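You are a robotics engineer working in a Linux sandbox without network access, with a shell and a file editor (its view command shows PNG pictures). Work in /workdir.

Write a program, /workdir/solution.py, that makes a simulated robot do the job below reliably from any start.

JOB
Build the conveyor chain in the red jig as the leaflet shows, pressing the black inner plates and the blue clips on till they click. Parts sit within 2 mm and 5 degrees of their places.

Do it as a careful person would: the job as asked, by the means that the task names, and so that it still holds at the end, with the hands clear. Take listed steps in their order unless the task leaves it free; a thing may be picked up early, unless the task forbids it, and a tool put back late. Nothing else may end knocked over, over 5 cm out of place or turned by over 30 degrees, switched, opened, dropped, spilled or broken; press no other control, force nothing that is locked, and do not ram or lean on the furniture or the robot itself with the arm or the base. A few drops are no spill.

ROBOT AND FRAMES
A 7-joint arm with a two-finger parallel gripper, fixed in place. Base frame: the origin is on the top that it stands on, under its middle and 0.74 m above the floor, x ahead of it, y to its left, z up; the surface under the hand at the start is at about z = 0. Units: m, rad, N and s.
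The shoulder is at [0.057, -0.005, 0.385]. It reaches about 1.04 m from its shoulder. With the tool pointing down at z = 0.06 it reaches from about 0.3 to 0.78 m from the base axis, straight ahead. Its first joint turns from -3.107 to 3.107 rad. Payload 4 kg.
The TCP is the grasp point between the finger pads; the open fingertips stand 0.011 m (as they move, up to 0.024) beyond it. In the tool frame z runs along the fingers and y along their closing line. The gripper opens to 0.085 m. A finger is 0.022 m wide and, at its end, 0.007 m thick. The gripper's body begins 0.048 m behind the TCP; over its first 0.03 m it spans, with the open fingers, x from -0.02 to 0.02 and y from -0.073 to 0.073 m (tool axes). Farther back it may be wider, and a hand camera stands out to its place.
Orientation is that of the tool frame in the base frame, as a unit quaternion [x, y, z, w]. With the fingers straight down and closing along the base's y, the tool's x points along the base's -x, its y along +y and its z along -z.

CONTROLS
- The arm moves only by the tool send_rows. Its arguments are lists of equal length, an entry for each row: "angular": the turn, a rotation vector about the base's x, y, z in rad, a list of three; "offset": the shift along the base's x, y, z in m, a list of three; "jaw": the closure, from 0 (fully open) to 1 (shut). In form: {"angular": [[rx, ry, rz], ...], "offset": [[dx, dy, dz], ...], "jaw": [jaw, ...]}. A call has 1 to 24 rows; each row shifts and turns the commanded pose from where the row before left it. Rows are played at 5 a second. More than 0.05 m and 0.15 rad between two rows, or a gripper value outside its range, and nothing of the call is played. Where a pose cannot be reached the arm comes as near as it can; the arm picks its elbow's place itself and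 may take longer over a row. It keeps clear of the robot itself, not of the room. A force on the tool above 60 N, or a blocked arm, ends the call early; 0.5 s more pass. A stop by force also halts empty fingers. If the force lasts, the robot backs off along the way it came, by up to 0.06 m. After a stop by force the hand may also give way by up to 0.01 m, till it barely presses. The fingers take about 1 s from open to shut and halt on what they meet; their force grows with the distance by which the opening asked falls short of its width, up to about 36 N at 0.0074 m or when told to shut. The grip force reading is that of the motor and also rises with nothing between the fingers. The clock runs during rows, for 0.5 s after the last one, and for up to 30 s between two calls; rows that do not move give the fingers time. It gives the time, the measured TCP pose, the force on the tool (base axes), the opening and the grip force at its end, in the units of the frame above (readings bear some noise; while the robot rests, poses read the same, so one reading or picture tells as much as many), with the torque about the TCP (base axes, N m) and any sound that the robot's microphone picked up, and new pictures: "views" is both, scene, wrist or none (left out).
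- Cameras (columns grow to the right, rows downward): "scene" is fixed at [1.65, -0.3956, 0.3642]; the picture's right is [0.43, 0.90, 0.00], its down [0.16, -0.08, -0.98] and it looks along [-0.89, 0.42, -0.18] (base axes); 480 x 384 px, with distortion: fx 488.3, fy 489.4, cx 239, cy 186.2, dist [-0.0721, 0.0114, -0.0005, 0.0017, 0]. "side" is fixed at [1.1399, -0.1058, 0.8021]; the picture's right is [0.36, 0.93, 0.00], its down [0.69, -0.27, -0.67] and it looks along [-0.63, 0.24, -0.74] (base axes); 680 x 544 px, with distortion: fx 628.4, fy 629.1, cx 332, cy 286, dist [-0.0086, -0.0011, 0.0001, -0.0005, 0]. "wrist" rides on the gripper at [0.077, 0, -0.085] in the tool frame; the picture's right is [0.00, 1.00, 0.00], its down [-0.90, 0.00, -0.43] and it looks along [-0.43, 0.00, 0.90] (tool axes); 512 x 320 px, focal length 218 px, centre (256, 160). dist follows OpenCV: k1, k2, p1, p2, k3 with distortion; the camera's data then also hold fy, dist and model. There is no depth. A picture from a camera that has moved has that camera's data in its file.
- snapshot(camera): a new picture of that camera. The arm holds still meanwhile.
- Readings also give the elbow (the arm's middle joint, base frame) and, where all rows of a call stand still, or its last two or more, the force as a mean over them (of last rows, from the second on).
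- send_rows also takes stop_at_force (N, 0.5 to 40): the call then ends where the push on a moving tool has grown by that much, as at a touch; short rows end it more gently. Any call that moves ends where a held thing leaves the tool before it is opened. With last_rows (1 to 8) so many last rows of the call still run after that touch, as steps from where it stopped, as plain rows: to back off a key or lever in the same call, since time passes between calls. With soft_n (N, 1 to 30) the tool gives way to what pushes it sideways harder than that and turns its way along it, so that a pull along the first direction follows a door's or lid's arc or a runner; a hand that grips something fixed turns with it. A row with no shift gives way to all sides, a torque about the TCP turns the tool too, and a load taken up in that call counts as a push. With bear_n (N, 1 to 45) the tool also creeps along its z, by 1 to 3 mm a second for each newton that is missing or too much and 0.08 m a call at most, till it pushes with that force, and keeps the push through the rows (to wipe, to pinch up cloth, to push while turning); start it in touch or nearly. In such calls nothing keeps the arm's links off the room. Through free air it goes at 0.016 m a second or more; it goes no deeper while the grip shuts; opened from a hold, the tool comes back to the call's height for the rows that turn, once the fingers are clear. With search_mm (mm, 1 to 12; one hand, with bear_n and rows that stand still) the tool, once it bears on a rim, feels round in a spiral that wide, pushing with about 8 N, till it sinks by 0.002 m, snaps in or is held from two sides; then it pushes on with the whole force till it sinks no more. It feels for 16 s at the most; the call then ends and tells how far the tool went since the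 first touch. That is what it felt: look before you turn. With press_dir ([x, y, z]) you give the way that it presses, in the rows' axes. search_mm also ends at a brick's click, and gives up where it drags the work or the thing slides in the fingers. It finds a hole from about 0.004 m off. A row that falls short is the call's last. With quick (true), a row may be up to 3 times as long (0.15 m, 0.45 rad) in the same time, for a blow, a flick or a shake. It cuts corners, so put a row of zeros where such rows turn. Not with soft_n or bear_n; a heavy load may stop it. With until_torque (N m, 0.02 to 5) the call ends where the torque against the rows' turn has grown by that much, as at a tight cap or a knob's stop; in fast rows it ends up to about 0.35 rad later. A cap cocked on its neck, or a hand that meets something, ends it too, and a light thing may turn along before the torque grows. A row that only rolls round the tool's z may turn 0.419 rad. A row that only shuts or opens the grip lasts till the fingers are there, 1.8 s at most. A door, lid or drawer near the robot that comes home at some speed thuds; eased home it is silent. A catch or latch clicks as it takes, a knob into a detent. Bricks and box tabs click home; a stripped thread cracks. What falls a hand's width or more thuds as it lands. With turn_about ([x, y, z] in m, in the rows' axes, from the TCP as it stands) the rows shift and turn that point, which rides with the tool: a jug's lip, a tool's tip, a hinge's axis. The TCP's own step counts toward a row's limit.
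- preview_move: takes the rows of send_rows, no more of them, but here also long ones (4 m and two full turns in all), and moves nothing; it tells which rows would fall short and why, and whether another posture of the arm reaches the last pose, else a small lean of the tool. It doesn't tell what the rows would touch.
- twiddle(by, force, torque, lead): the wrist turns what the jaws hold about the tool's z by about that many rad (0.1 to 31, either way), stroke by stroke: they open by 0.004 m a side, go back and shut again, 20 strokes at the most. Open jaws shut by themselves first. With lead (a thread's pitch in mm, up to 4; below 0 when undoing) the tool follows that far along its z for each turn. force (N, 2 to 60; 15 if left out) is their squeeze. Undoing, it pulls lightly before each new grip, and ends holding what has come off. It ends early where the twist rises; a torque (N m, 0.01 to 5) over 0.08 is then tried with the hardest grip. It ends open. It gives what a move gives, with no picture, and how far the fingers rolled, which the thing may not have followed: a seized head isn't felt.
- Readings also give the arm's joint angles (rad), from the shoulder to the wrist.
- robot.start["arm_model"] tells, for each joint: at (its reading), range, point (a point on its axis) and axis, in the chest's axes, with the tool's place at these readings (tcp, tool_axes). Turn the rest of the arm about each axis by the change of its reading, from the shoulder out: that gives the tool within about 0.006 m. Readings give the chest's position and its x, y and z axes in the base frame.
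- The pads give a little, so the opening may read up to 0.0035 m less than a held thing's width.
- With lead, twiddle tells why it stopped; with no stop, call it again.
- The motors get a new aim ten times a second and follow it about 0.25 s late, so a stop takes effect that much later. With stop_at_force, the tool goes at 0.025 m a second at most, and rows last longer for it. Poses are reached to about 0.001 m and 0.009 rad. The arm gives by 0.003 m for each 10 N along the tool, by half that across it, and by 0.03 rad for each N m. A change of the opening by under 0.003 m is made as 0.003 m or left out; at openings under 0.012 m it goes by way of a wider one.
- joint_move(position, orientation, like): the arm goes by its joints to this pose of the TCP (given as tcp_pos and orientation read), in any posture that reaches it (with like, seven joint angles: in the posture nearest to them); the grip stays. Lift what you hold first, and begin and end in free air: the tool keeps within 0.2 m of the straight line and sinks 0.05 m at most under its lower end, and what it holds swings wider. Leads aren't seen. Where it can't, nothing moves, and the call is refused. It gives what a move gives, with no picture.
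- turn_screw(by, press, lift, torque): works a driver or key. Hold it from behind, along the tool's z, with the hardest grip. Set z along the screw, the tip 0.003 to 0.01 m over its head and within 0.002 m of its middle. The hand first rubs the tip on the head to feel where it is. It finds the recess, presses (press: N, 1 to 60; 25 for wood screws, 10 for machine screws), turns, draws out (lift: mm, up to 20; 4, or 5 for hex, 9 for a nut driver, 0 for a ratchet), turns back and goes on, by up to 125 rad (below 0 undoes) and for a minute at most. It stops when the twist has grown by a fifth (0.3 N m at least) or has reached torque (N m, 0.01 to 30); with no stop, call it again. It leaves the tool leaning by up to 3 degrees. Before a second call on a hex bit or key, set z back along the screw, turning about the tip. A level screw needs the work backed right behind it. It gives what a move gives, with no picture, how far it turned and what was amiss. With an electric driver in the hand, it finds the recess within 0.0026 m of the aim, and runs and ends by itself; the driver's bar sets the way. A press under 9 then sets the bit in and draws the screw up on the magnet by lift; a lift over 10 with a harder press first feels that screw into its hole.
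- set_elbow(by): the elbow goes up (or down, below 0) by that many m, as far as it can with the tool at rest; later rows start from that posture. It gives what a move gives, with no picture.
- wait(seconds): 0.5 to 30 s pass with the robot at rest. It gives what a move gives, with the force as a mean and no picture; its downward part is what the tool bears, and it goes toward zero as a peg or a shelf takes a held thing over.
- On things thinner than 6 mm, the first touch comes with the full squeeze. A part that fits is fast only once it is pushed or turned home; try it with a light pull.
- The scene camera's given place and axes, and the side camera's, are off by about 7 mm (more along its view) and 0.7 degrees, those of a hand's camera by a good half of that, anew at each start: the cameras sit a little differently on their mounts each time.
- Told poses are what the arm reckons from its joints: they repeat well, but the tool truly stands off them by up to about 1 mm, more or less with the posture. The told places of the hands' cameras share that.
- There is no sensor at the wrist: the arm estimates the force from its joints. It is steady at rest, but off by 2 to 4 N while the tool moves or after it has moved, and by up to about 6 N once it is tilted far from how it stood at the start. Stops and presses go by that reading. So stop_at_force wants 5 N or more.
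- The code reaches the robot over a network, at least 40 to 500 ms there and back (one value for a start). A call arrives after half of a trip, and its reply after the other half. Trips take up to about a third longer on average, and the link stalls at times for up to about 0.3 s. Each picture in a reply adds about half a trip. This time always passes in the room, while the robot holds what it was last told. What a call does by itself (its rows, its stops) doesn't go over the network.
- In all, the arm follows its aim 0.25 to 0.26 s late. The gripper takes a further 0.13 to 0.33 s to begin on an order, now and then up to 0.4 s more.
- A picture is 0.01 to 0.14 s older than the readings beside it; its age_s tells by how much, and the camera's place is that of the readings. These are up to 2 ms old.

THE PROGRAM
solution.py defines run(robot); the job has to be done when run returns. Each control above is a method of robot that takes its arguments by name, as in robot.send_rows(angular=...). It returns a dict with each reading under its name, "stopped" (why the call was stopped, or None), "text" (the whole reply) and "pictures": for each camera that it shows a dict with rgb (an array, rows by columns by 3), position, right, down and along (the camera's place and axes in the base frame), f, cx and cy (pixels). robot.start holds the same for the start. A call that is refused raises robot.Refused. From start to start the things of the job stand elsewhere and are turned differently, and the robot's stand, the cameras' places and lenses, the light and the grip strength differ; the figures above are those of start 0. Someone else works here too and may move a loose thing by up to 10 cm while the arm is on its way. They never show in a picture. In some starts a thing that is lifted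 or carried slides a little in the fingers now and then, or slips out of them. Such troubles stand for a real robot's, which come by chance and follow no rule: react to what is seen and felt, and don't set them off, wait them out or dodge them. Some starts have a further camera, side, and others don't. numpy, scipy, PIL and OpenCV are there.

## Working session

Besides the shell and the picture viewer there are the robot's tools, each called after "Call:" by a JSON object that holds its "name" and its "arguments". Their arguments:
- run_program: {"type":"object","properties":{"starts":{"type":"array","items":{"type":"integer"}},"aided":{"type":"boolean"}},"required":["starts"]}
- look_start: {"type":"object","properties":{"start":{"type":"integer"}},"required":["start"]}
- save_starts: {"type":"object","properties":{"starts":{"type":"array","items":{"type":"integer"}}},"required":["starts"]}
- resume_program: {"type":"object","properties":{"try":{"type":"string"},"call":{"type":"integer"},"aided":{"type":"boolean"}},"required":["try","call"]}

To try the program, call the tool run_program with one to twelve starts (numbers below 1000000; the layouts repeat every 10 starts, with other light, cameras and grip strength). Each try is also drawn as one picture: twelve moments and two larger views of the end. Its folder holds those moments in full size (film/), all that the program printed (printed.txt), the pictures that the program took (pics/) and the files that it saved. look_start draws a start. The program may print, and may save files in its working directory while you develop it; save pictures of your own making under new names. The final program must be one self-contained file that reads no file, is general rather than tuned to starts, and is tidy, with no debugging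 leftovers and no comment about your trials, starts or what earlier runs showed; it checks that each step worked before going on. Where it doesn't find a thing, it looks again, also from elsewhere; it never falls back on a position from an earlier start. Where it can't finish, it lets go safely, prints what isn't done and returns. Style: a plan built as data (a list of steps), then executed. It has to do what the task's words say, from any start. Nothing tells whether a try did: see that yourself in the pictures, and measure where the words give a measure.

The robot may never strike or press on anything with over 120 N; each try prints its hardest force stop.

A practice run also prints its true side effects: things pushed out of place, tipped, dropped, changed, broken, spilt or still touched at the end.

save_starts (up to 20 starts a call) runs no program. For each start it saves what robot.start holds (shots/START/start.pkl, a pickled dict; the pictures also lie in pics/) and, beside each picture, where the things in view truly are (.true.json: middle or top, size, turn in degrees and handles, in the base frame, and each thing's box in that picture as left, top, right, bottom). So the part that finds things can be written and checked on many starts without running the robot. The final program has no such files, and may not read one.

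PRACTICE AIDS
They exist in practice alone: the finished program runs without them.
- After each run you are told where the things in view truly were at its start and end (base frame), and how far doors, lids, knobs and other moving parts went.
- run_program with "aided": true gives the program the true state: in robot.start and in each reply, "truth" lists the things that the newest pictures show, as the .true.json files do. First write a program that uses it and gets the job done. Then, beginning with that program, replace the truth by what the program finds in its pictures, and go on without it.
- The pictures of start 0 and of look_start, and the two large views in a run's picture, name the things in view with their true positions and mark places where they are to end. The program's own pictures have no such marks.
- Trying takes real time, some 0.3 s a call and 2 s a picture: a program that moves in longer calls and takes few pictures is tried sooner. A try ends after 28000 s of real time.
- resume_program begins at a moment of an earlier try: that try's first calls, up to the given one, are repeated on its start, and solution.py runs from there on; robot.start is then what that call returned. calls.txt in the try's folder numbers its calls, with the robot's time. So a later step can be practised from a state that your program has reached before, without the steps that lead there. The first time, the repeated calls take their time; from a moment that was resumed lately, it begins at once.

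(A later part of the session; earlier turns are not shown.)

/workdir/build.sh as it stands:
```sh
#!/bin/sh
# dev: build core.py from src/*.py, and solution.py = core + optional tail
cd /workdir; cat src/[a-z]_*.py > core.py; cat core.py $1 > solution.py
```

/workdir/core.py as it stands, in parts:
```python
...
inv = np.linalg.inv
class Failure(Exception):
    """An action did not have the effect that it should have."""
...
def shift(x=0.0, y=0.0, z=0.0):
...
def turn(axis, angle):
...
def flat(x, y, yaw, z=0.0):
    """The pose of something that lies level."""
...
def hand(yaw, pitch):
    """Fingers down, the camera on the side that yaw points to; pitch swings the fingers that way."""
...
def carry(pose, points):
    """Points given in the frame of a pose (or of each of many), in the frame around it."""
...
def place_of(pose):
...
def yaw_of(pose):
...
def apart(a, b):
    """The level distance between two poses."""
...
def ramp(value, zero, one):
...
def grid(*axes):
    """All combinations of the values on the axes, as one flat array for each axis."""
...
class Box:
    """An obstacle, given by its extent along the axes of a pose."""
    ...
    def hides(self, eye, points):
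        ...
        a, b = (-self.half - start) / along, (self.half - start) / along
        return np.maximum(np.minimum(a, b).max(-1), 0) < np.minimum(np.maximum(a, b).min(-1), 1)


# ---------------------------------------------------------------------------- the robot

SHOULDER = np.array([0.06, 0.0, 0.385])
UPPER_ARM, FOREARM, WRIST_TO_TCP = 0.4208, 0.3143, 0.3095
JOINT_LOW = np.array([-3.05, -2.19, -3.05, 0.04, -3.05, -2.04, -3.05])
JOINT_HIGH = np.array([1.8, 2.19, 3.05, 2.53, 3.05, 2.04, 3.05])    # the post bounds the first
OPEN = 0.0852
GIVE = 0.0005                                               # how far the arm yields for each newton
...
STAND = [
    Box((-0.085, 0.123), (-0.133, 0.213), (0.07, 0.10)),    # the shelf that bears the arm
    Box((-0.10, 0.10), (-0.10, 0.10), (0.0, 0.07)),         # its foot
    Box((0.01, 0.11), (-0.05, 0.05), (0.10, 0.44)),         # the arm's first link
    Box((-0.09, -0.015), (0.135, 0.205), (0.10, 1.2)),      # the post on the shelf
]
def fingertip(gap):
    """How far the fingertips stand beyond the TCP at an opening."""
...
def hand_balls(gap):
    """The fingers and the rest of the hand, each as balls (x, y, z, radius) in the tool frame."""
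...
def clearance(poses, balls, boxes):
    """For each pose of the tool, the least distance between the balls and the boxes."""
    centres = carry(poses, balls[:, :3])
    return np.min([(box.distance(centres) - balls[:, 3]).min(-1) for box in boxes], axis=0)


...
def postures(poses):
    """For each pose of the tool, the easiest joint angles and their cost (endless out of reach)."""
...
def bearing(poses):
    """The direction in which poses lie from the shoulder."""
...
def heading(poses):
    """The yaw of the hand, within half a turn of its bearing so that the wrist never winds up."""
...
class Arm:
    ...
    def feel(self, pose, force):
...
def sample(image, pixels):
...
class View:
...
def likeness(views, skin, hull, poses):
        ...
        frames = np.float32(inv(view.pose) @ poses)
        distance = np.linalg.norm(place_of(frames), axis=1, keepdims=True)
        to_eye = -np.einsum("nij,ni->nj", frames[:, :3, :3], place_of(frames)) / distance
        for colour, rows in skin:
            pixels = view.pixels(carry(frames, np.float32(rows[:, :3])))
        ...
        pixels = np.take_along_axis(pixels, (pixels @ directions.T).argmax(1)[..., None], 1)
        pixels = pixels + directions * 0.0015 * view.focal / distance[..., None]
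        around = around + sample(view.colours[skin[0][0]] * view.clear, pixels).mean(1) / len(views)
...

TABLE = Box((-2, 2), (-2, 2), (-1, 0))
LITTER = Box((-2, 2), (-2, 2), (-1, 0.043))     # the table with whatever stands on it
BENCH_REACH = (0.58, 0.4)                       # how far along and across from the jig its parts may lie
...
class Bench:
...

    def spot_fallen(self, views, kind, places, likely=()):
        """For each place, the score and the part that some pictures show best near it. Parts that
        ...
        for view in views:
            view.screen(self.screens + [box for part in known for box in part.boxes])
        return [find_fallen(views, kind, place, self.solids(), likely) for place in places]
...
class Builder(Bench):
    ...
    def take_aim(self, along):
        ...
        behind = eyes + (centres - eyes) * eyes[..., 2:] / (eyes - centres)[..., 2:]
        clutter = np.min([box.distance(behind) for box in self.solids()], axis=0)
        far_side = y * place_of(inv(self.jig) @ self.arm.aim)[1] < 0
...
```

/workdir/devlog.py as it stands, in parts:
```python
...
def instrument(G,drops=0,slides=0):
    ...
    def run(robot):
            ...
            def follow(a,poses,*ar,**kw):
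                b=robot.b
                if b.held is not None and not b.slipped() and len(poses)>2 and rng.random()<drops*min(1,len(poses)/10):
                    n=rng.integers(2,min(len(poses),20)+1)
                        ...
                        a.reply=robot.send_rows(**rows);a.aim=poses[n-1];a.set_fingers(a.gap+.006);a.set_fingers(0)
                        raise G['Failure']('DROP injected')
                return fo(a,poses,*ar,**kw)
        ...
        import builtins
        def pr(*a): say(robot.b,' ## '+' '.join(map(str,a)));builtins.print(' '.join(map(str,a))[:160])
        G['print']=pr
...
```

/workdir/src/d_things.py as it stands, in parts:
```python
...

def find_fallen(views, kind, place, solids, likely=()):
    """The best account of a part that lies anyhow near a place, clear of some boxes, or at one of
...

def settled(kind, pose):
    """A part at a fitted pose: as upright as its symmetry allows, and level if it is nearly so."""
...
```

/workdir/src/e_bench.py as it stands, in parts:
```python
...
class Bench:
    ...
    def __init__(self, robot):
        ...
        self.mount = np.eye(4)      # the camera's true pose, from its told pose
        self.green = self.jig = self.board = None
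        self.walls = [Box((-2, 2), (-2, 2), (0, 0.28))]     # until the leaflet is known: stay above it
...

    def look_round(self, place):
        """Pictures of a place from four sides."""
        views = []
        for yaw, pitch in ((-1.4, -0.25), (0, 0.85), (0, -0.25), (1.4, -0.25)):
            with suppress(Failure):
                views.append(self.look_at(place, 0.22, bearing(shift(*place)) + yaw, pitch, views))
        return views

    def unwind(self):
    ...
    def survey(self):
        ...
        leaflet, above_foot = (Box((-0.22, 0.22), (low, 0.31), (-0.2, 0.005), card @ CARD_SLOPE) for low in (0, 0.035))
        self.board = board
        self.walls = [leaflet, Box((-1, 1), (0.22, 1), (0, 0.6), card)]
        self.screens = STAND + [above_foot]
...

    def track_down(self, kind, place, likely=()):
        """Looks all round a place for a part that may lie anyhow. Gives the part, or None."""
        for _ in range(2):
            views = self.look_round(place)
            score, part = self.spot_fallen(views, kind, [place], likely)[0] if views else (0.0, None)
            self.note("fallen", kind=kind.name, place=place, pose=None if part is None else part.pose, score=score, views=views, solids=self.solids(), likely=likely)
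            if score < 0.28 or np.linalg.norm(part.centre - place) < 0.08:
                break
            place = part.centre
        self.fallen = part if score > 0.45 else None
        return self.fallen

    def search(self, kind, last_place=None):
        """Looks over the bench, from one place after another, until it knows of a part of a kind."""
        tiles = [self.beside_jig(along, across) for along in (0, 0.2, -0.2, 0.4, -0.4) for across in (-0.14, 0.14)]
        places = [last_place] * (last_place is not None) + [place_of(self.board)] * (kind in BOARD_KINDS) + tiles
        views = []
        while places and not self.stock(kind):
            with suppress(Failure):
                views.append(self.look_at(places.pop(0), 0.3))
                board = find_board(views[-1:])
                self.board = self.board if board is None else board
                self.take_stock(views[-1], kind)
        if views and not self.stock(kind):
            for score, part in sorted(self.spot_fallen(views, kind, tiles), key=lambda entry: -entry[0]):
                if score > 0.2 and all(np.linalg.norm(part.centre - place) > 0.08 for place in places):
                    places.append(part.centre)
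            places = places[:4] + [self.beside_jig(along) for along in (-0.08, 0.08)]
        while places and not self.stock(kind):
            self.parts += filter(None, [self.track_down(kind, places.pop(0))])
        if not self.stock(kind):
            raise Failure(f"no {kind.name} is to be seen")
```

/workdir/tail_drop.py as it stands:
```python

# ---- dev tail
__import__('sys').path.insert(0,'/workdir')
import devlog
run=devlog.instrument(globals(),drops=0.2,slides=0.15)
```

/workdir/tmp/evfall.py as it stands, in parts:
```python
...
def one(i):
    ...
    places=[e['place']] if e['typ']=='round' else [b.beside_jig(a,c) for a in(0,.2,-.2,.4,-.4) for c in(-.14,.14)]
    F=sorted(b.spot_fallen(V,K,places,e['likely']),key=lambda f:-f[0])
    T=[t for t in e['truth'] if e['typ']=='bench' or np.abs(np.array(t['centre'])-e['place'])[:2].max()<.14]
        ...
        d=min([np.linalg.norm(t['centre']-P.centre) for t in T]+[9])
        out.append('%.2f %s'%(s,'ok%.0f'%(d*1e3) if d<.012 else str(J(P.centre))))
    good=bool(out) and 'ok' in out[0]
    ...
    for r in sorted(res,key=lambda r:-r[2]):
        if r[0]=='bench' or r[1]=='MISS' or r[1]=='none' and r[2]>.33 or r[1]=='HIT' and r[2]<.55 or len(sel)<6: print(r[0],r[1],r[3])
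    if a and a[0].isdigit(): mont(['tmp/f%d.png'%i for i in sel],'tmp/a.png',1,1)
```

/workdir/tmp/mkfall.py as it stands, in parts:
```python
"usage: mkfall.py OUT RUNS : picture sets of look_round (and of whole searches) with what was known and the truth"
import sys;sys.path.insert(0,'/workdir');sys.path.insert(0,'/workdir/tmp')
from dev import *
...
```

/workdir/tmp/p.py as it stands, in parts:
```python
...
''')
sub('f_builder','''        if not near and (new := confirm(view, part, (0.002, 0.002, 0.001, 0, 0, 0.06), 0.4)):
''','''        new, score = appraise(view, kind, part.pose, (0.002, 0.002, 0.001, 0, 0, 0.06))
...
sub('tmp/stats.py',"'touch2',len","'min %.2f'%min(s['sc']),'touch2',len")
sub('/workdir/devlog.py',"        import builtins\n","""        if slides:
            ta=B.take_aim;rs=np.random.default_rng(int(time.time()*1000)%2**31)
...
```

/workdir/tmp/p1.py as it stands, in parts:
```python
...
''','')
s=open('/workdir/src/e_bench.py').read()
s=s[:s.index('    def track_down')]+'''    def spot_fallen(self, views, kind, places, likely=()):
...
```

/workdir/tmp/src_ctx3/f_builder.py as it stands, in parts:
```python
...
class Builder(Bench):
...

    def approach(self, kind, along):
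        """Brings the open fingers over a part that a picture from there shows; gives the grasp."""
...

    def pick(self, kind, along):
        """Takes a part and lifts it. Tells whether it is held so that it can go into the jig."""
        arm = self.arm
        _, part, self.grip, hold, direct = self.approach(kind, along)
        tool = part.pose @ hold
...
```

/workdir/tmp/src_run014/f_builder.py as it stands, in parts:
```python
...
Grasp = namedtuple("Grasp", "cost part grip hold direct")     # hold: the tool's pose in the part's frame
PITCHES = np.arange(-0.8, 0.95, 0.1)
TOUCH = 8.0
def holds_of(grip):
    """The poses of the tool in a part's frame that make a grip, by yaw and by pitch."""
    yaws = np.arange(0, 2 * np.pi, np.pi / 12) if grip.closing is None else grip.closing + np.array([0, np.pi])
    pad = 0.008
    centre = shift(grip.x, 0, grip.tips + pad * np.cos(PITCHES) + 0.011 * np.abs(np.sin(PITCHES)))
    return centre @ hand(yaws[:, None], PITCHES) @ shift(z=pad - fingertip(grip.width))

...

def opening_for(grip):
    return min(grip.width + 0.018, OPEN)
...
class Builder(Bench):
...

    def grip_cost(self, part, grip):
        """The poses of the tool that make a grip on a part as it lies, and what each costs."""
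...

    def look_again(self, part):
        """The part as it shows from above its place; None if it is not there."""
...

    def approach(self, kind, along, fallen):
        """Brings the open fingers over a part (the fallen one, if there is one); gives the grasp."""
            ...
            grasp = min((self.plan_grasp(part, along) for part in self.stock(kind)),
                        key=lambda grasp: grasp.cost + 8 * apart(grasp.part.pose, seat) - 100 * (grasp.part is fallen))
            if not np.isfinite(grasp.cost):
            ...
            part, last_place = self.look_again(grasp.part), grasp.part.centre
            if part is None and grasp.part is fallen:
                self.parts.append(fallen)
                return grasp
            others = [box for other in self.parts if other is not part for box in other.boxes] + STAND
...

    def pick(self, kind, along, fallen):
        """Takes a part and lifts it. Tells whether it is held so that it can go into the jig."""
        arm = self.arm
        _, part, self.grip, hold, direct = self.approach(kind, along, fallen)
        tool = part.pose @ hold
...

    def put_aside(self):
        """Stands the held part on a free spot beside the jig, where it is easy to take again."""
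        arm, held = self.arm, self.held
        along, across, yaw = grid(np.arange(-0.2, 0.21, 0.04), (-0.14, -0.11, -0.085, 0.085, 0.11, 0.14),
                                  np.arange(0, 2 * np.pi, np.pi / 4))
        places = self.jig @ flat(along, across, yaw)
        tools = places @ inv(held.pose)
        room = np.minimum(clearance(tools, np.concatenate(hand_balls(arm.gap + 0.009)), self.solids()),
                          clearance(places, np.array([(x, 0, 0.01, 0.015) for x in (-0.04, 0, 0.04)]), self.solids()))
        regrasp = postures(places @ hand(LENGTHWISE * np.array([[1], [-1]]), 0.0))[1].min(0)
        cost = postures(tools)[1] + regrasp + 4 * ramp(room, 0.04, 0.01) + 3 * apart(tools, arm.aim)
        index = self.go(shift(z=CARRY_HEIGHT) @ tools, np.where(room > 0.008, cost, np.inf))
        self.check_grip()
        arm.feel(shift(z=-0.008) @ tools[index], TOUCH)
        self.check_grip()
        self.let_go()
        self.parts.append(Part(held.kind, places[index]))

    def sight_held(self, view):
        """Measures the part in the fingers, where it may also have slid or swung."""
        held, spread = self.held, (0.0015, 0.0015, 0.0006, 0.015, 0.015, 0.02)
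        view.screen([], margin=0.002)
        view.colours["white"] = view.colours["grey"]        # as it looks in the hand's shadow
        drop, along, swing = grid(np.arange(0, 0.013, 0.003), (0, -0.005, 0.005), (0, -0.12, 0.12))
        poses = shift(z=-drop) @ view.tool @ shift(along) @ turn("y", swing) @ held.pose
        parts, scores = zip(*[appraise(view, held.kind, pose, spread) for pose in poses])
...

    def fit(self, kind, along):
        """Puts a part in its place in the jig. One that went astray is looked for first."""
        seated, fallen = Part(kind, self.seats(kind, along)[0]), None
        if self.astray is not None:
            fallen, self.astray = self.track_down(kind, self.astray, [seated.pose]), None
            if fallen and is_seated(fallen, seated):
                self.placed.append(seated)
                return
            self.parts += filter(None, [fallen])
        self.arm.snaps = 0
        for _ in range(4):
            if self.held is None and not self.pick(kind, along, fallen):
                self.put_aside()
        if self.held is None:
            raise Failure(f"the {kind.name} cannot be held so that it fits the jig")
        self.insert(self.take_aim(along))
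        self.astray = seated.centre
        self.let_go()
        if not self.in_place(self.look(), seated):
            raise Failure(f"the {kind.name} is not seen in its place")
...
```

```bash
cd /workdir && cat > tmp/p2.py <<'E'
s=open('/workdir/src/d_things.py').read()
a=s.index('def find_fallen');b=s.index('def settled')
s=s[:a]+'''def colour_cloud(views, colour, place):
    """The points round a place that have a colour in most pictures, each with a weight that is low
    amid a wide stretch of that colour."""
    around = np.arange(-0.14, 0.14, 0.004)
    points = np.stack(grid(place[0] + around, place[1] + around, np.arange(0.002, 0.06, 0.004)), 1)
    found, amid, seen = 0.0, 0.0, 1e-6
    for view in views:
        pixels = view.pixels(carry(inv(view.pose), points))
        clear = sample(view.clear, pixels)
        found = found + clear * sample(view.colours[colour], pixels)
        amid = amid + clear * sample(cv2.blur(view.colours[colour], (51, 51)), pixels)
        seen = seen + clear
    keep = found > np.maximum(0.6 * seen, 1.5)
    return points[keep], (1.01 - amid[keep] / seen[keep]) ** 6


def find_fallen(views, kind, place, solids, likely=()):
    """The best account of a part that lies anyhow near a place, among some boxes, or at one of some
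    likely poses: its score and the part."""
    solids = [box for box in solids if box.distance(place) < 0.3]
    supports = [TABLE] + [box for box in solids if box.top < 0.06]
    colour, face, hull = kind.skin[0][0], kind.skin[0][1][:, :3], kind.edges[::3, :3]
    origin = shift(z=-face[:, 2].mean())

    def merit(centred):
        poses = centred @ origin
        free = (distance(carry(poses, face[::3]) + (0, 0, 0.002), solids + [TABLE]) > 0).mean(1)
        borne = ramp(distance(carry(poses, hull), supports).min(1), 0.012, 0.003)
        return likeness(views, kind.skin, hull, poses) * free ** 3 * borne

    points, weights = colour_cloud(views, colour, place)
    weights *= distance(points, solids + [TABLE]) > 0
    poses = np.reshape(likely, (-1, 4, 4))
    if weights.any():
        random = np.random.default_rng(0)
        tries = shift(*random.choice(points, 60000, p=weights / weights.sum()).T)
        tries[20000:, :3, :3] = Rotation.random(40000, 0).as_matrix()
        tries = tries @ turn("z", random.uniform(0, 2 * np.pi, len(tries)))
        score, sight = match(views, [(colour, face[::2])], tries @ origin)
        tries = tries[np.argsort(-score * ramp(sight, 0, 2))[:15000]]
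        tries = climb(merit, distinct(tries, merit(tries), 80), np.array([0.004] * 3 + [0.3] * 3))
        poses = np.concatenate([poses, distinct(tries, merit(tries), 16) @ origin])
    fits = [fit_edges(views, kind.edges, pose, [0.002] * 3 + [0.1] * 3) for pose in poses]
    scored = [(share * merit(pose[None] @ inv(origin))[0] ** 0.3, settled(kind, pose)) for pose, share in fits]
    for (pose,share),(_,p) in zip(fits,scored): p.dbg=(share,merit(pose[None] @ inv(origin))[0],np.mean([v.sees(carry(pose,hull)).mean() for v in views]))
    return max(scored, key=lambda entry: entry[0], default=(0.0, None))


'''+s[b:]
open('/workdir/src/d_things.py','w').write(s)
import sys;sys.path.insert(0,'/workdir/tmp')
from sub import sub
sub('a_geometry','''        return np.maximum(np.minimum(a, b).max(-1), 0) < np.minimum(np.maximum(a, b).min(-1), 1)
''','''        return np.maximum(np.minimum(a, b).max(-1), 0) < np.minimum(np.maximum(a, b).min(-1), 1)


def distance(points, boxes):
    """How far each point lies from the nearest box."""
    return np.min([box.distance(points) for box in boxes], axis=0)


TABLE = Box((-2, 2), (-2, 2), (-1, 0))
''')
sub('e_bench','TABLE = Box((-2, 2), (-2, 2), (-1, 0))\n','')
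sub('b_arm','''    centres = carry(poses, balls[:, :3])
    return np.min([(box.distance(centres) - balls[:, 3]).min(-1) for box in boxes], axis=0)
''','''    return (distance(carry(poses, balls[:, :3]), boxes) - balls[:, 3]).min(-1)
''')
sub('f_builder','np.min([box.distance(behind) for box in self.solids()], axis=0)','distance(behind, self.solids())')
sub('c_vision','''        distance = np.linalg.norm(place_of(frames), axis=1, keepdims=True)
        to_eye = -np.einsum("nij,ni->nj", frames[:, :3, :3], place_of(frames)) / distance
''','''        depth = np.linalg.norm(place_of(frames), axis=1, keepdims=True)
        to_eye = -np.einsum("nij,ni->nj", frames[:, :3, :3], place_of(frames)) / depth
''')
sub('c_vision','view.focal / distance[..., None]','view.focal / depth[..., None]')
sub('/workdir/tmp/evfall.py',"""str(J(P.centre))))""","""str(J(P.centre)))+(' (%.2f %.2f %.2f)'%P.dbg if hasattr(P,'dbg') and e['typ']=='round' else ''))""")
sub('/workdir/tmp/evfall.py',"r[2]<.55","r[2]<.62")
E
python3 tmp/p2.py; ./build.sh tail_drop.py; export OMP_NUM_THREADS=1; time python3 tmp/evfall.py tmp/fall14.pkl
```

```text
hits [0.54 0.54 0.55 0.55 0.61 0.61 0.62 0.63 0.67 0.67 0.69 0.73 0.74 0.75 0.75 0.77 0.77 0.78 0.8  0.81 0.83 0.85]
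bench HIT 21 014/23:162 bush  0.63 ok1; 0.63 ok2; 0.28 [43, 28, 20]; 0.20 [-77, -25, 18] t48
round HIT 28 014/23:341 rolle 0.61 ok2 (0.69 0.66 1.00) t4
round HIT 3 014/0:178 bush  0.61 ok2 (0.68 0.71 1.00) t5
round HIT 0 014/0:61 pin l 0.55 ok2 (0.60 0.77 1.00) t4
round HIT 2 014/0:162 bush  0.55 ok2 (0.63 0.65 1.00) t4
round HIT 33 014/23:420 rolle 0.54 ok2 (0.63 0.62 1.00) t4
round HIT 1 014/0:90 pin l 0.54 ok2 (0.61 0.64 1.00) t4
round MISS 70 014/28:61 pin l 0.52 [173, -23, 17] (0.65 0.47 1.00) t4 true [209, -25, 9] 103
bench HIT 72 014/28:125 pin l 0.50 ok1; 0.50 ok0; 0.11 [-326, 8, 19]; 0.10 [-338, 2, 12] t29
round MISS 32 014/23:408 rolle 0.48 [-104, 17, 25] (0.62 0.43 0.76) t4 true [-72, -110, 11] 90
bench HIT 8 014/0:358 rolle 0.47 ok1; 0.31 [100, 7, 31]; 0.28 [268, 249, 17]; 0.28 [-102, 9, 28] t41
round none 38 014/23:532 rolle 0.47 [-98, 9, 29] (0.59 0.47 0.63) t4
bench HIT 57 014/24:382 rolle 0.47 ok1; 0.28 [0, 8, 29]; 0.26 [-100, 16, 26]; 0.24 [133, -16, 24] t34
bench MISS 30 014/23:385 rolle 0.38 [-3, -5, 31]; 0.33 ok3; 0.32 [-2, 9, 29]; 0.29 [-97, 9, 29] t39 true [-72, -110, 11] 90
round none 39 014/23:546 rolle 0.37 [128, -4, 31] (0.49 0.40 0.91) t4
round none 25 014/23:290 rolle 0.36 [32, 7, 45] (0.46 0.43 0.59) t4
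round none 62 014/24:448 rolle 0.35 [126, -4, 30] (0.44 0.49 1.00) t4
bench MISS 35 014/23:494 rolle 0.27 [109, 9, 29]; 0.26 [99, 16, 25]; 0.26 [97, -4, 31]; 0.24 [99, -5, 31] t38 true [-33, 220, 11] 90
real	4m4.352s
user	7m15.691s
sys	0m18.112s
```

```bash
cd /workdir && cat > tmp/p3.py <<'E'
import sys;sys.path.insert(0,'/workdir/tmp')
from sub import sub
sub('d_things','''        tries = shift(*random.choice(points, 60000, p=weights / weights.sum()).T)
        tries[20000:, :3, :3] = Rotation.random(40000, 0).as_matrix()
        tries = tries @ turn("z", random.uniform(0, 2 * np.pi, len(tries)))
''','''        yaws, spins = random.uniform(0, 2 * np.pi, (2, 80000))
        tilts = np.arccos(random.uniform(-1, 1, len(yaws)))
        tilts[30000:], spins[30000:] = random.choice(RESTING_TILTS, 50000), 0.0
        tries = shift(*random.choice(points, len(yaws), p=weights / weights.sum()).T)
        tries = tries @ turn("z", yaws) @ turn("x", tilts) @ turn("z", spins)
''')
sub('d_things','''def colour_cloud(''','''RESTING_TILTS = (0.0, 0.0, np.pi / 2, 1.8, np.pi)      # upright, on the side and upturned


def colour_cloud(''')
sub('d_things','[0] ** 0.3, settled','[0] ** 0.5, settled')
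sub('e_bench','''    def spot_fallen(self, views, kind, places, likely=()):''','''    def spot_fallen(self, views, kind, places, likely=(), left_out=()):''')
sub('e_bench','''view.screen(self.screens + [box for part in known for box in part.boxes])''','''view.screen(self.screens + [box for part in known for box in part.boxes] + list(left_out))''')
sub('/workdir/tmp/evfall.py',"places,e['likely'])","places,e['likely'],[b.jig_box(.02)]*(e['typ']=='bench'))")
sub('/workdir/tmp/evfall.py',"r[2]<.62","r[2]<.6")
sub('/workdir/tmp/evfall.py',"r[2]>.33","r[2]>.28")
E
python3 tmp/p3.py; ./build.sh tail_drop.py; export OMP_NUM_THREADS=1; time python3 tmp/evfall.py tmp/fall14.pkl
```

```text
hits [0.49 0.49 0.49 0.53 0.57 0.57 0.57 0.58 0.58 0.65 0.7  0.71 0.71 0.72 0.72 0.73 0.75 0.76 0.78 0.8  0.81 0.81 0.84]
round HIT 51 014/24:164 bush  0.58 ok1 (0.82 0.50 1.00) t6
round HIT 27 014/23:317 rolle 0.58 ok0 (0.73 0.62 0.96) t4
round HIT 28 014/23:341 rolle 0.57 ok2 (0.70 0.67 1.00) t4
round HIT 3 014/0:178 bush  0.57 ok2 (0.68 0.71 1.00) t5
round HIT 48 014/24:98 bush  0.57 ok1 (0.76 0.56 0.59) t7
bench HIT 21 014/23:162 bush  0.55 ok2; 0.55 ok1; 0.10 [108, 22, 8]; 0.10 [119, 21, 7] t45
round HIT 0 014/0:61 pin l 0.53 ok2 (0.60 0.77 1.00) t4
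round HIT 33 014/23:420 rolle 0.49 ok2 (0.63 0.61 1.00) t4
round HIT 2 014/0:162 bush  0.49 ok3 (0.62 0.63 1.00) t4
round HIT 1 014/0:90 pin l 0.49 ok2 (0.61 0.64 1.00) t3
bench HIT 72 014/28:125 pin l 0.44 ok1; 0.37 ok1; 0.09 [-336, 22, 18]; 0.08 [-351, 128, 20] t30
bench HIT 30 014/23:385 rolle 0.43 ok1; 0.28 ok2; 0.25 ok2; 0.11 [187, 245, 14] t37
round none 38 014/23:532 rolle 0.42 [-99, 9, 29] (0.60 0.49 0.62) t5
round MISS 32 014/23:408 rolle 0.40 [-102, 17, 26] (0.63 0.41 0.78) t4 true [-72, -110, 11] 90
bench HIT 8 014/0:358 rolle 0.37 ok1; 0.11 [271, 248, 17]; 0.08 [234, 239, 12]; 0.06 [-386, -162, 9] t18
bench HIT 57 014/24:382 rolle 0.36 ok1; 0.08 [190, 268, 16]; 0.05 [-199, 250, 16] t19
round none 39 014/23:546 rolle 0.30 [126, -1, 33] (0.45 0.45 0.90) t4
bench MISS 35 014/23:494 rolle 0.10 [210, 246, 16]; 0.10 [-137, 230, 17]; 0.09 [-136, 230, 17]; 0.08 [-289, -221, 10] t31 true [-33, 220, 11] 90
real	3m43.551s
user	6m35.963s
sys	0m16.215s
```

```bash
cd /workdir && cat > tmp/p4.py <<'E'
import sys;sys.path.insert(0,'/workdir/tmp')
from sub import sub
sub('d_things','''    for (pose,share),(_,p) in zip(fits,scored): p.dbg=(share,merit(pose[None] @ inv(origin))[0],np.mean([v.sees(carry(pose,hull)).mean() for v in views]))
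''','')
sub('e_bench','''    def look_round(self, place):
        """Pictures of a place from four sides."""
        views = []
        for yaw, pitch in ((-1.4, -0.25), (0, 0.85), (0, -0.25), (1.4, -0.25)):
            with suppress(Failure):
                views.append(self.look_at(place, 0.22, bearing(shift(*place)) + yaw, pitch, views))
        return views
''','''    def look_round(self, place, views):
        """Adds pictures of a place from four sides to some views."""
        for yaw, pitch in ((-1.4, -0.25), (0, 0.85), (0, -0.25), (1.4, -0.25)):
            with suppress(Failure):
                views.append(self.look_at(place, 0.22, bearing(shift(*place)) + yaw, pitch, views))
''')
s=open('/workdir/src/e_bench.py').read()
s=s[:s.index('    def track_down')]+'''    def track_down(self, kind, place, likely=()):
        """Looks all round a place for a part that may lie anyhow, if in doubt twice. Gives it, or None."""
        views = []
        for _ in range(2):
            self.look_round(place, views)
            score, part = self.spot_fallen(views, kind, [place], likely)[0] if views else (0.0, None)
            self.note("fallen", kind=kind.name, place=place, pose=None if part is None else part.pose, score=score, views=views, solids=self.solids(), likely=likely)
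            if score < 0.22 or score > 0.52 and np.linalg.norm(part.centre - place) < 0.08:
                break
            place = part.centre
        self.fallen = part if score > 0.42 else None
        return self.fallen

    def search(self, kind, last_place=None):
        """Looks over the bench, from one place after another, until it knows of a part of a kind:
        first for one that stands as it should, then for one that has fallen over or rolled away."""
        tiles = [self.beside_jig(along, across) for along in (0, 0.2, -0.2, 0.4, -0.4) for across in (-0.14, 0.14)]
        places = [last_place] * (last_place is not None) + [place_of(self.board)] * (kind in BOARD_KINDS) + tiles
        views = []
        while places and not self.stock(kind):
            with suppress(Failure):
                views.append(self.look_at(places.pop(0), 0.3))
                board = find_board(views[-1:])
                self.board = self.board if board is None else board
                self.take_stock(views[-1], kind)
        if views and not self.stock(kind):
            hints = self.spot_fallen(views, kind, tiles, left_out=[self.jig_box(half_width=0.02)])
            for score, part in sorted(hints, key=lambda hint: -hint[0])[:4]:
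                if score > 0.15 and all(np.linalg.norm(part.centre - place) > 0.08 for place in places):
                    places.append(part.centre)
            places += [place_of(edge @ shift(along)) for edge in (self.card, self.jig) for along in (-0.1, 0.1)]
        while places and not self.stock(kind):
            self.parts += filter(None, [self.track_down(kind, places.pop(0))])
        if not self.stock(kind):
            raise Failure(f"no {kind.name} is to be seen")

'''
open('/workdir/src/e_bench.py','w').write(s)
sub('e_bench','self.green = self.jig = self.board = None','self.green = self.jig = self.board = self.card = None')
sub('e_bench','        self.board = board\n        self.walls','        self.board, self.card = board, card\n        self.walls')

sub('f_builder','PITCHES = np.arange(-0.8, 0.95, 0.1)','PITCHES = np.arange(-1.6, 1.65, 0.1)')
sub('f_builder','''    yaws = np.arange(0, 2 * np.pi, np.pi / 12) if grip.closing is None else grip.closing + np.array([0, np.pi])
    pad = 0.008
    centre = shift(grip.x, 0, grip.tips + pad * np.cos(PITCHES) + 0.011 * np.abs(np.sin(PITCHES)))
''','''    yaws = np.arange(0, 2 * np.pi, np.pi / 12) if grip.closing is ANY_WAY else grip.closing + np.array([0, np.pi])
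    pad = 0.008
    centre = grip.frame @ shift(z=grip.tips + pad * np.cos(PITCHES) + 0.011 * np.abs(np.sin(PITCHES)))
''')
s=open('/workdir/src/f_builder.py').read()
a=s.index('    def grip_cost');b=s.index('    def look_again')
s=s[:a]+'''    def grip_cost(self, part, grip, tools):
        """Poses of the tool that make a grip on a part, raised clear of what is below; and their costs."""
        fingers, body = hand_balls(opening_for(grip))
        fingers = np.r_[fingers, hand_balls(grip.width)[0][::4]]
        spine = carry(part.pose @ grip.frame, patch([0], [0], 0) + np.linspace(0, grip.top, 9)[:, None] * (0, 0, 1))
        solids = [box for box in self.solids(but=part) if box.distance(part.centre) < 0.35]
        solids += [post for post in part.boxes[1:] if post.distance(spine[0]) > 0.03]
        near = [box for box in solids if box.distance(part.centre) < 0.15]
        for _ in range(2):
            tools = shift(z=np.maximum(-clearance(tools, fingers, near + [TABLE]), 0)) @ tools
        above = hover(tools)
        track = np.stack([tools, (2 * tools + above) / 3, (tools + 2 * above) / 3, above, shift(z=0.012) @ tools])
        beside = [box for box in near if box.top > part.balls[:, 2].min()] + STAND
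        room = np.minimum(clearance(track, fingers, beside), clearance(track, body, solids + [TABLE]) - 0.006).min(0)
        spine = carry(inv(tools), spine)
        bite = np.where(np.abs(spine[..., 0]) < 0.009, fingertip(grip.width) - spine[..., 2], -1.0).max(-1)
        cost = grip.cost + postures(tools)[1] + postures(above)[1] / 2 + 3 * np.arccos(-0.999 * tools[:, 2, 2]) ** 2
        cost += 5 * ramp(room, 0.012, 0.002) + 20 * ramp(room, 0.002, 0.0) + 8 * ramp(bite, 0.002, -0.003)
        cost += 0.1 * np.abs(heading(tools) - heading(self.arm.aim))
        for miss in self.misses:
            cost += 10 * (np.abs(tools[:, :3, 1] @ miss[:3, 1]) * (tools[:, :3, 2] @ miss[:3, 2]) > 0.96)
        return tools, np.where((room > -0.0005) & (bite > -0.003), cost, np.inf)

    def plan_grasp(self, part, along):
        """The best way to take a part: if possible so that it can go straight into the jig, and
        else so that it can be stood upright."""
        grasps = [Grasp(np.inf, part, None, None, False)]
        for grip in part.kind.grips:
            holds = holds_of(grip)
            yaws, pitches = np.nonzero((part.pose @ holds)[..., 2, 2] < -0.55)
            if not len(yaws):
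                continue
            tools, cost = self.grip_cost(part, grip, part.pose @ holds[yaws, pitches])
            seating = self.work_cost(self.seats(part.kind, along)[:, None] @ holds[0], grip.width).min(0)
            seating = (seating + 4 * ramp(PITCHES, -0.35, -0.65))[pitches]
            direct = np.isfinite(seating) & (np.abs(PITCHES[pitches] - 0.05) < 0.7)
            direct &= part.level and grip.frame is UPRIGHT
            detour = 8.0 if part.kind in LOOSE_KINDS else 25.0
            cost += np.where(direct, seating, detour + 10 * ramp(stood_up(inv(tools) @ part.pose)[1], 0.2, 0.8))
            best = cost.argmin()
            grasps.append(Grasp(cost[best], part, grip, inv(part.pose) @ tools[best], direct[best]))
        return min(grasps, key=lambda grasp: grasp.cost)

'''+s[b:]
a=s.index('    def put_aside');b=s.index('    def sight_held')
s=s[:a]+'''    def put_aside(self):
        """Stands the held part on a free spot beside the jig, where it is easy to take again. If the
        hand can't turn it wholly upright, the part is left to tip the rest of the way."""
        arm, held = self.arm, self.held
        stance, tilt = stood_up(held.pose)
        middle, lowest = Part(held.kind, stance).centre, carry(stance, held.kind.edges[:, :3])[:, 2].min()
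        along, across, yaw = grid(np.arange(-0.2, 0.21, 0.04), (-0.14, -0.11, -0.085, 0.085, 0.11, 0.14),
                                  np.arange(0, 2 * np.pi, np.pi / 4))
        places = self.jig @ flat(along, across, yaw) @ turn("z", -yaw_of(stance)) @ shift(*-middle[:2], -lowest) @ stance
        tools = places @ inv(held.pose)
        space = np.array([(x, 0, 0.01, 0.015 + 0.02 * tilt) for x in (-0.04, 0, 0.04)])
        room = np.minimum(clearance(tools, np.concatenate(hand_balls(arm.gap + 0.009)), self.solids()),
                          clearance(places, space, self.solids()))
        regrasp = postures(self.jig @ flat(along, across, yaw) @ hand(LENGTHWISE * np.array([[1], [-1]]), 0.0))[1].min(0)
        cost = postures(tools)[1] + regrasp + 4 * ramp(room, 0.04, 0.01) + 3 * apart(tools, arm.aim)
        index = self.go(shift(z=CARRY_HEIGHT) @ tools, np.where(room > 0.008, cost, np.inf))
        self.check_grip()
        arm.feel(shift(z=-0.008) @ tools[index], TOUCH)
        self.check_grip()
        part = settled(held.kind, places[index])
        self.astray = part.centre
        self.let_go()
        return part

'''+s[b:]
a=s.index('    def fit(');b=s.index('        self.insert(self.take_aim')
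s=s[:a]+'''    def fit(self, kind, along):
        """Puts a part in its place in the jig. One that went astray is looked for first."""
        seated = Part(kind, self.seats(kind, along)[0])
        for _ in range(5):
            if self.astray is not None:
                fallen, self.astray = self.track_down(kind, self.astray, [seated.pose]), None
                if fallen and is_seated(fallen, seated):
                    self.placed.append(seated)
                    return
                self.parts += filter(None, [fallen])
            self.arm.snaps = 0
            if self.held is not None or self.pick(kind, along):
                break
            part = self.put_aside()
            if part.level:
                self.parts, self.astray = self.parts + [part], None
        else:
            raise Failure(f"the {kind.name} cannot be held so that it fits the jig")
'''+s[b:]
open('/workdir/src/f_builder.py','w').write(s)
sub('f_builder','''def opening_for(grip):''','''def stood_up(in_hand):
    """For a part's pose in the tool frame: its pose with the hand pitched so that the part is as
    upright as may be, and the tilt that is left."""
    up = in_hand[..., :3, 2]
    pitch = np.clip(np.arctan2(up[..., 0], -up[..., 2]), -0.7, 0.9) * (np.abs(up[..., 1]) < 0.7)
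    stance = hand(0.0, pitch) @ in_hand
    return stance, np.arccos(np.clip(stance[..., 2, 2], -1, 1))


def opening_for(grip):''')
sub('f_builder','def approach(self, kind, along, fallen):','def approach(self, kind, along):')
sub('f_builder','(grasp.part is fallen))','(grasp.part is self.fallen))')
sub('f_builder','''            if part is None and grasp.part is fallen:
                self.parts.append(fallen)
''','''            if part is None and grasp.part is self.fallen:
                self.parts.append(self.fallen)
''')
sub('f_builder','def pick(self, kind, along, fallen):','def pick(self, kind, along):')
sub('f_builder','self.approach(kind, along, fallen)','self.approach(kind, along)')
sub('f_builder','''            self.put_aside()
            self.astray = self.parts.pop().centre
''','''            self.put_aside()
''')
sub('f_builder','spine = carry(part.pose @ grip.frame, patch([0], [0], 0) + np.linspace(0, grip.top, 9)[:, None] * (0, 0, 1))','spine = place_of(part.pose @ grip.frame @ shift(z=np.linspace(0, grip.top, 9)))')
E
python3 tmp/p4.py; ./build.sh tail_drop.py; cat > tmp/tg.py <<'E'
"grasp planning on made-up fallen poses"
import sys;sys.path.insert(0,'/workdir')
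from dev import *
for p in(-.5,.3,1.2):
    h=inv(hand(.4,p));s,t=stood_up(h);print(p,t.round(2),end='; ')
print()
for d in sys.argv[1:]:
    R=Run('runs/'+d);b=R.b;R.state(R.pics[10]);b.fixtures=[Box(*e,b.jig) for e in JIG_SOLIDS];b.parts=[p for p in b.parts if p.kind in BOARD_KINDS]
    L=b.walls[0];card=inv(L.into)@shift(0,L.half[1]-.31,-(.005-.2)/2)@inv(CARD_SLOPE);J=b.jig
    def rest(K,F,tilt):
        P=turn('x',tilt);c=Part(K,P).centre;lo=carry(P,K.edges[:,:3])[:,2].min()
        return settled(K,F@shift(-c[0],-c[1],-lo)@P)
    cases=[('pin side',PIN_LINK,J@flat(.209,-.025,1.5),1.8),('pin side2',PIN_LINK,J@flat(.209,-.025,1.5+np.pi),1.8),('pin at jig',PIN_LINK,J@flat(0,.052,0),1.8),('pin at jig2',PIN_LINK,J@flat(0,.052,np.pi),1.8),
      ('bush at jig',BUSH_LINK,J@flat(0,.044,0),1.8),('bush at jig2',BUSH_LINK,J@flat(0,.044,np.pi),1.8),('bush upturned',BUSH_LINK,J@flat(0,.1,.4),np.pi),('pin up at jig',PIN_LINK,J@flat(0,.043,0),0),
      ('roll foot up',ROLLER,card@flat(0,-.011,0),0),('roll foot par',ROLLER,card@flat(0,-.008,1.57),1.57),('roll foot perp',ROLLER,card@flat(0,-.012,0),1.57),('roll jig par',ROLLER,J@flat(0,.0416,1.57),1.57),('roll jig perp',ROLLER,J@flat(0,.0382,0),1.57),('roll jig up',ROLLER,J@flat(0,.0416,0),0),
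      ('roll free',ROLLER,J@flat(0,.1,.5),1.57),('clip free',CLIP,J@flat(0,.1,.5),0),('clip jig',CLIP,J@flat(0,.041,0),0),('outer jig',OUTER_PLATE,J@flat(0,.044,0),0),('inner jig perp',INNER_PLATE,J@flat(0,.069,1.57),0)]
    for name,K,F,tilt in cases:
        P=rest(K,F,tilt);t0=time.time();g=b.plan_grasp(P,0.05)
        if g.grip is None or not np.isfinite(g.cost): print(d,name,'NONE');continue
        T=P.pose@g.hold
        print(d[-7:],name,'cost %.0f grip %d tooltilt %.2f left %.2f direct %d tip z %.1f t%.1f'%(g.cost,K.grips.index(g.grip),np.arccos(-T[2,2]*.9999),stood_up(inv(g.hold))[1],g.direct,1e3*(carry(T,hand_balls(g.grip.width)[0][:,:3])[:,2].min()-.004),time.time()-t0))
E
OMP_NUM_THREADS=1 python3 tmp/tg.py 014_start28 014_start0
```

```text
-0.5 0.0; 0.3 0.0; 1.2 0.3; 
start28 pin side cost 12 grip 0 tooltilt 0.50 left 0.40 direct 0 tip z 0.0 t0.1
start28 pin side2 cost 13 grip 1 tooltilt 0.65 left 0.30 direct 0 tip z 1.9 t0.1
start28 pin at jig cost 14 grip 0 tooltilt 0.70 left 0.20 direct 0 tip z -0.0 t0.1
start28 pin at jig2 cost 11 grip 0 tooltilt 0.70 left 0.20 direct 0 tip z -0.0 t0.1
start28 bush at jig cost 22 grip 3 tooltilt 0.26 left 0.64 direct 0 tip z 3.8 t0.1
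start28 bush at jig2 cost 11 grip 0 tooltilt 0.70 left 0.20 direct 0 tip z 0.0 t0.1
start28 bush upturned cost 24 grip 3 tooltilt 0.10 left 2.14 direct 0 tip z 16.3 t0.0
start28 pin up at jig cost 5 grip 0 tooltilt 0.20 left 0.00 direct 1 tip z 7.7 t0.2
start28 roll foot up cost 16 grip 0 tooltilt 0.90 left 0.00 direct 0 tip z 3.6 t0.1
start28 roll foot par cost 40 grip 1 tooltilt 0.90 left 1.57 direct 0 tip z 4.5 t0.1
start28 roll foot perp cost 12 grip 0 tooltilt 0.62 left 0.10 direct 0 tip z 1.0 t0.1
start28 roll jig par cost 18 grip 0 tooltilt 0.82 left 0.40 direct 0 tip z 0.4 t0.1
014_start28 roll jig perp NONE
start28 roll jig up cost 10 grip 0 tooltilt 0.70 left 0.00 direct 1 tip z 3.6 t0.1
start28 roll free cost 9 grip 0 tooltilt 0.47 left 0.20 direct 0 tip z 0.7 t0.1
start28 clip free cost 2 grip 0 tooltilt 0.01 left 0.00 direct 1 tip z 0.0 t0.0
start28 clip jig cost 52 grip 1 tooltilt 0.01 left 0.00 direct 1 tip z 0.0 t0.0
start28 outer jig cost 13 grip 1 tooltilt 0.10 left 0.00 direct 1 tip z -0.0 t0.0
start28 inner jig perp cost 0 grip 0 tooltilt 0.10 left 0.00 direct 1 tip z 0.0 t0.0
_start0 pin side cost 18 grip 1 tooltilt 0.33 left 0.70 direct 0 tip z 1.8 t0.1
_start0 pin side2 cost 12 grip 2 tooltilt 0.93 left 0.20 direct 0 tip z 2.0 t0.1
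_start0 pin at jig cost 13 grip 0 tooltilt 0.70 left 0.20 direct 0 tip z -0.0 t0.1
_start0 pin at jig2 cost 11 grip 0 tooltilt 0.70 left 0.20 direct 0 tip z -0.0 t0.1
_start0 bush at jig cost 22 grip 3 tooltilt 0.26 left 0.64 direct 0 tip z 4.2 t0.1
_start0 bush at jig2 cost 11 grip 0 tooltilt 0.70 left 0.20 direct 0 tip z -0.0 t0.1
_start0 bush upturned cost 24 grip 3 tooltilt 0.10 left 2.14 direct 0 tip z 16.7 t0.0
_start0 pin up at jig cost 5 grip 0 tooltilt 0.30 left 0.00 direct 1 tip z 8.3 t0.2
_start0 roll foot up cost 8 grip 0 tooltilt 0.70 left 0.00 direct 1 tip z 3.9 t0.1
_start0 roll foot par cost 40 grip 1 tooltilt 0.90 left 1.57 direct 0 tip z 4.9 t0.1
_start0 roll foot perp cost 11 grip 0 tooltilt 0.47 left 0.20 direct 0 tip z 1.0 t0.1
_start0 roll jig par cost 18 grip 0 tooltilt 0.58 left 0.40 direct 0 tip z 3.1 t0.1
014_start0 roll jig perp NONE
_start0 roll jig up cost 9 grip 0 tooltilt 0.70 left 0.00 direct 1 tip z 3.9 t0.1
_start0 roll free cost 9 grip 0 tooltilt 0.47 left 0.20 direct 0 tip z 1.0 t0.1
_start0 clip free cost 1 grip 0 tooltilt 0.01 left 0.00 direct 1 tip z -0.0 t0.0
_start0 clip jig cost 52 grip 1 tooltilt 0.01 left 0.00 direct 1 tip z 0.0 t0.0
_start0 outer jig cost 13 grip 1 tooltilt 0.10 left 0.00 direct 1 tip z 0.0 t0.0
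_start0 inner jig perp cost 0 grip 0 tooltilt 0.10 left 0.00 direct 1 tip z -0.0 t0.0
```

```bash
cd /workdir && python3 - <<'E'
import sys;sys.path.insert(0,'/workdir/tmp')
from sub import sub
sub('/workdir/devlog.py',"rng.random()<drops*min(1,len(poses)/10)","rng.random()<drops.get(b.held.kind.name.split()[0],0)*min(1,len(poses)/10) and getattr(b,'ndrop',{}).get(robot.step.text,0)<2")
sub('/workdir/devlog.py',"                        raise G['Failure']('DROP injected')","                        b.ndrop=getattr(b,'ndrop',{});b.ndrop[robot.step.text]=b.ndrop.get(robot.step.text,0)+1\n                        raise G['Failure']('DROP injected')")
sub('/workdir/devlog.py',"builtins.print(' '.join(map(str,a))[:160])","'Not done' in str(a) and builtins.print(' '.join(map(str,a))[:80])")
open('/workdir/tail_drop.py','w').write('''

# ---- dev tail
__import__('sys').path.insert(0,'/workdir')
import devlog
ATTEMPTS=6
run=devlog.instrument(globals(),drops=dict(pin=.15,bush=.1,roller=.1,inner=.25,outer=.3,clip=.3),slides=0.05)
''')
E
./build.sh tail_drop.py
```

```text
(no output)
```

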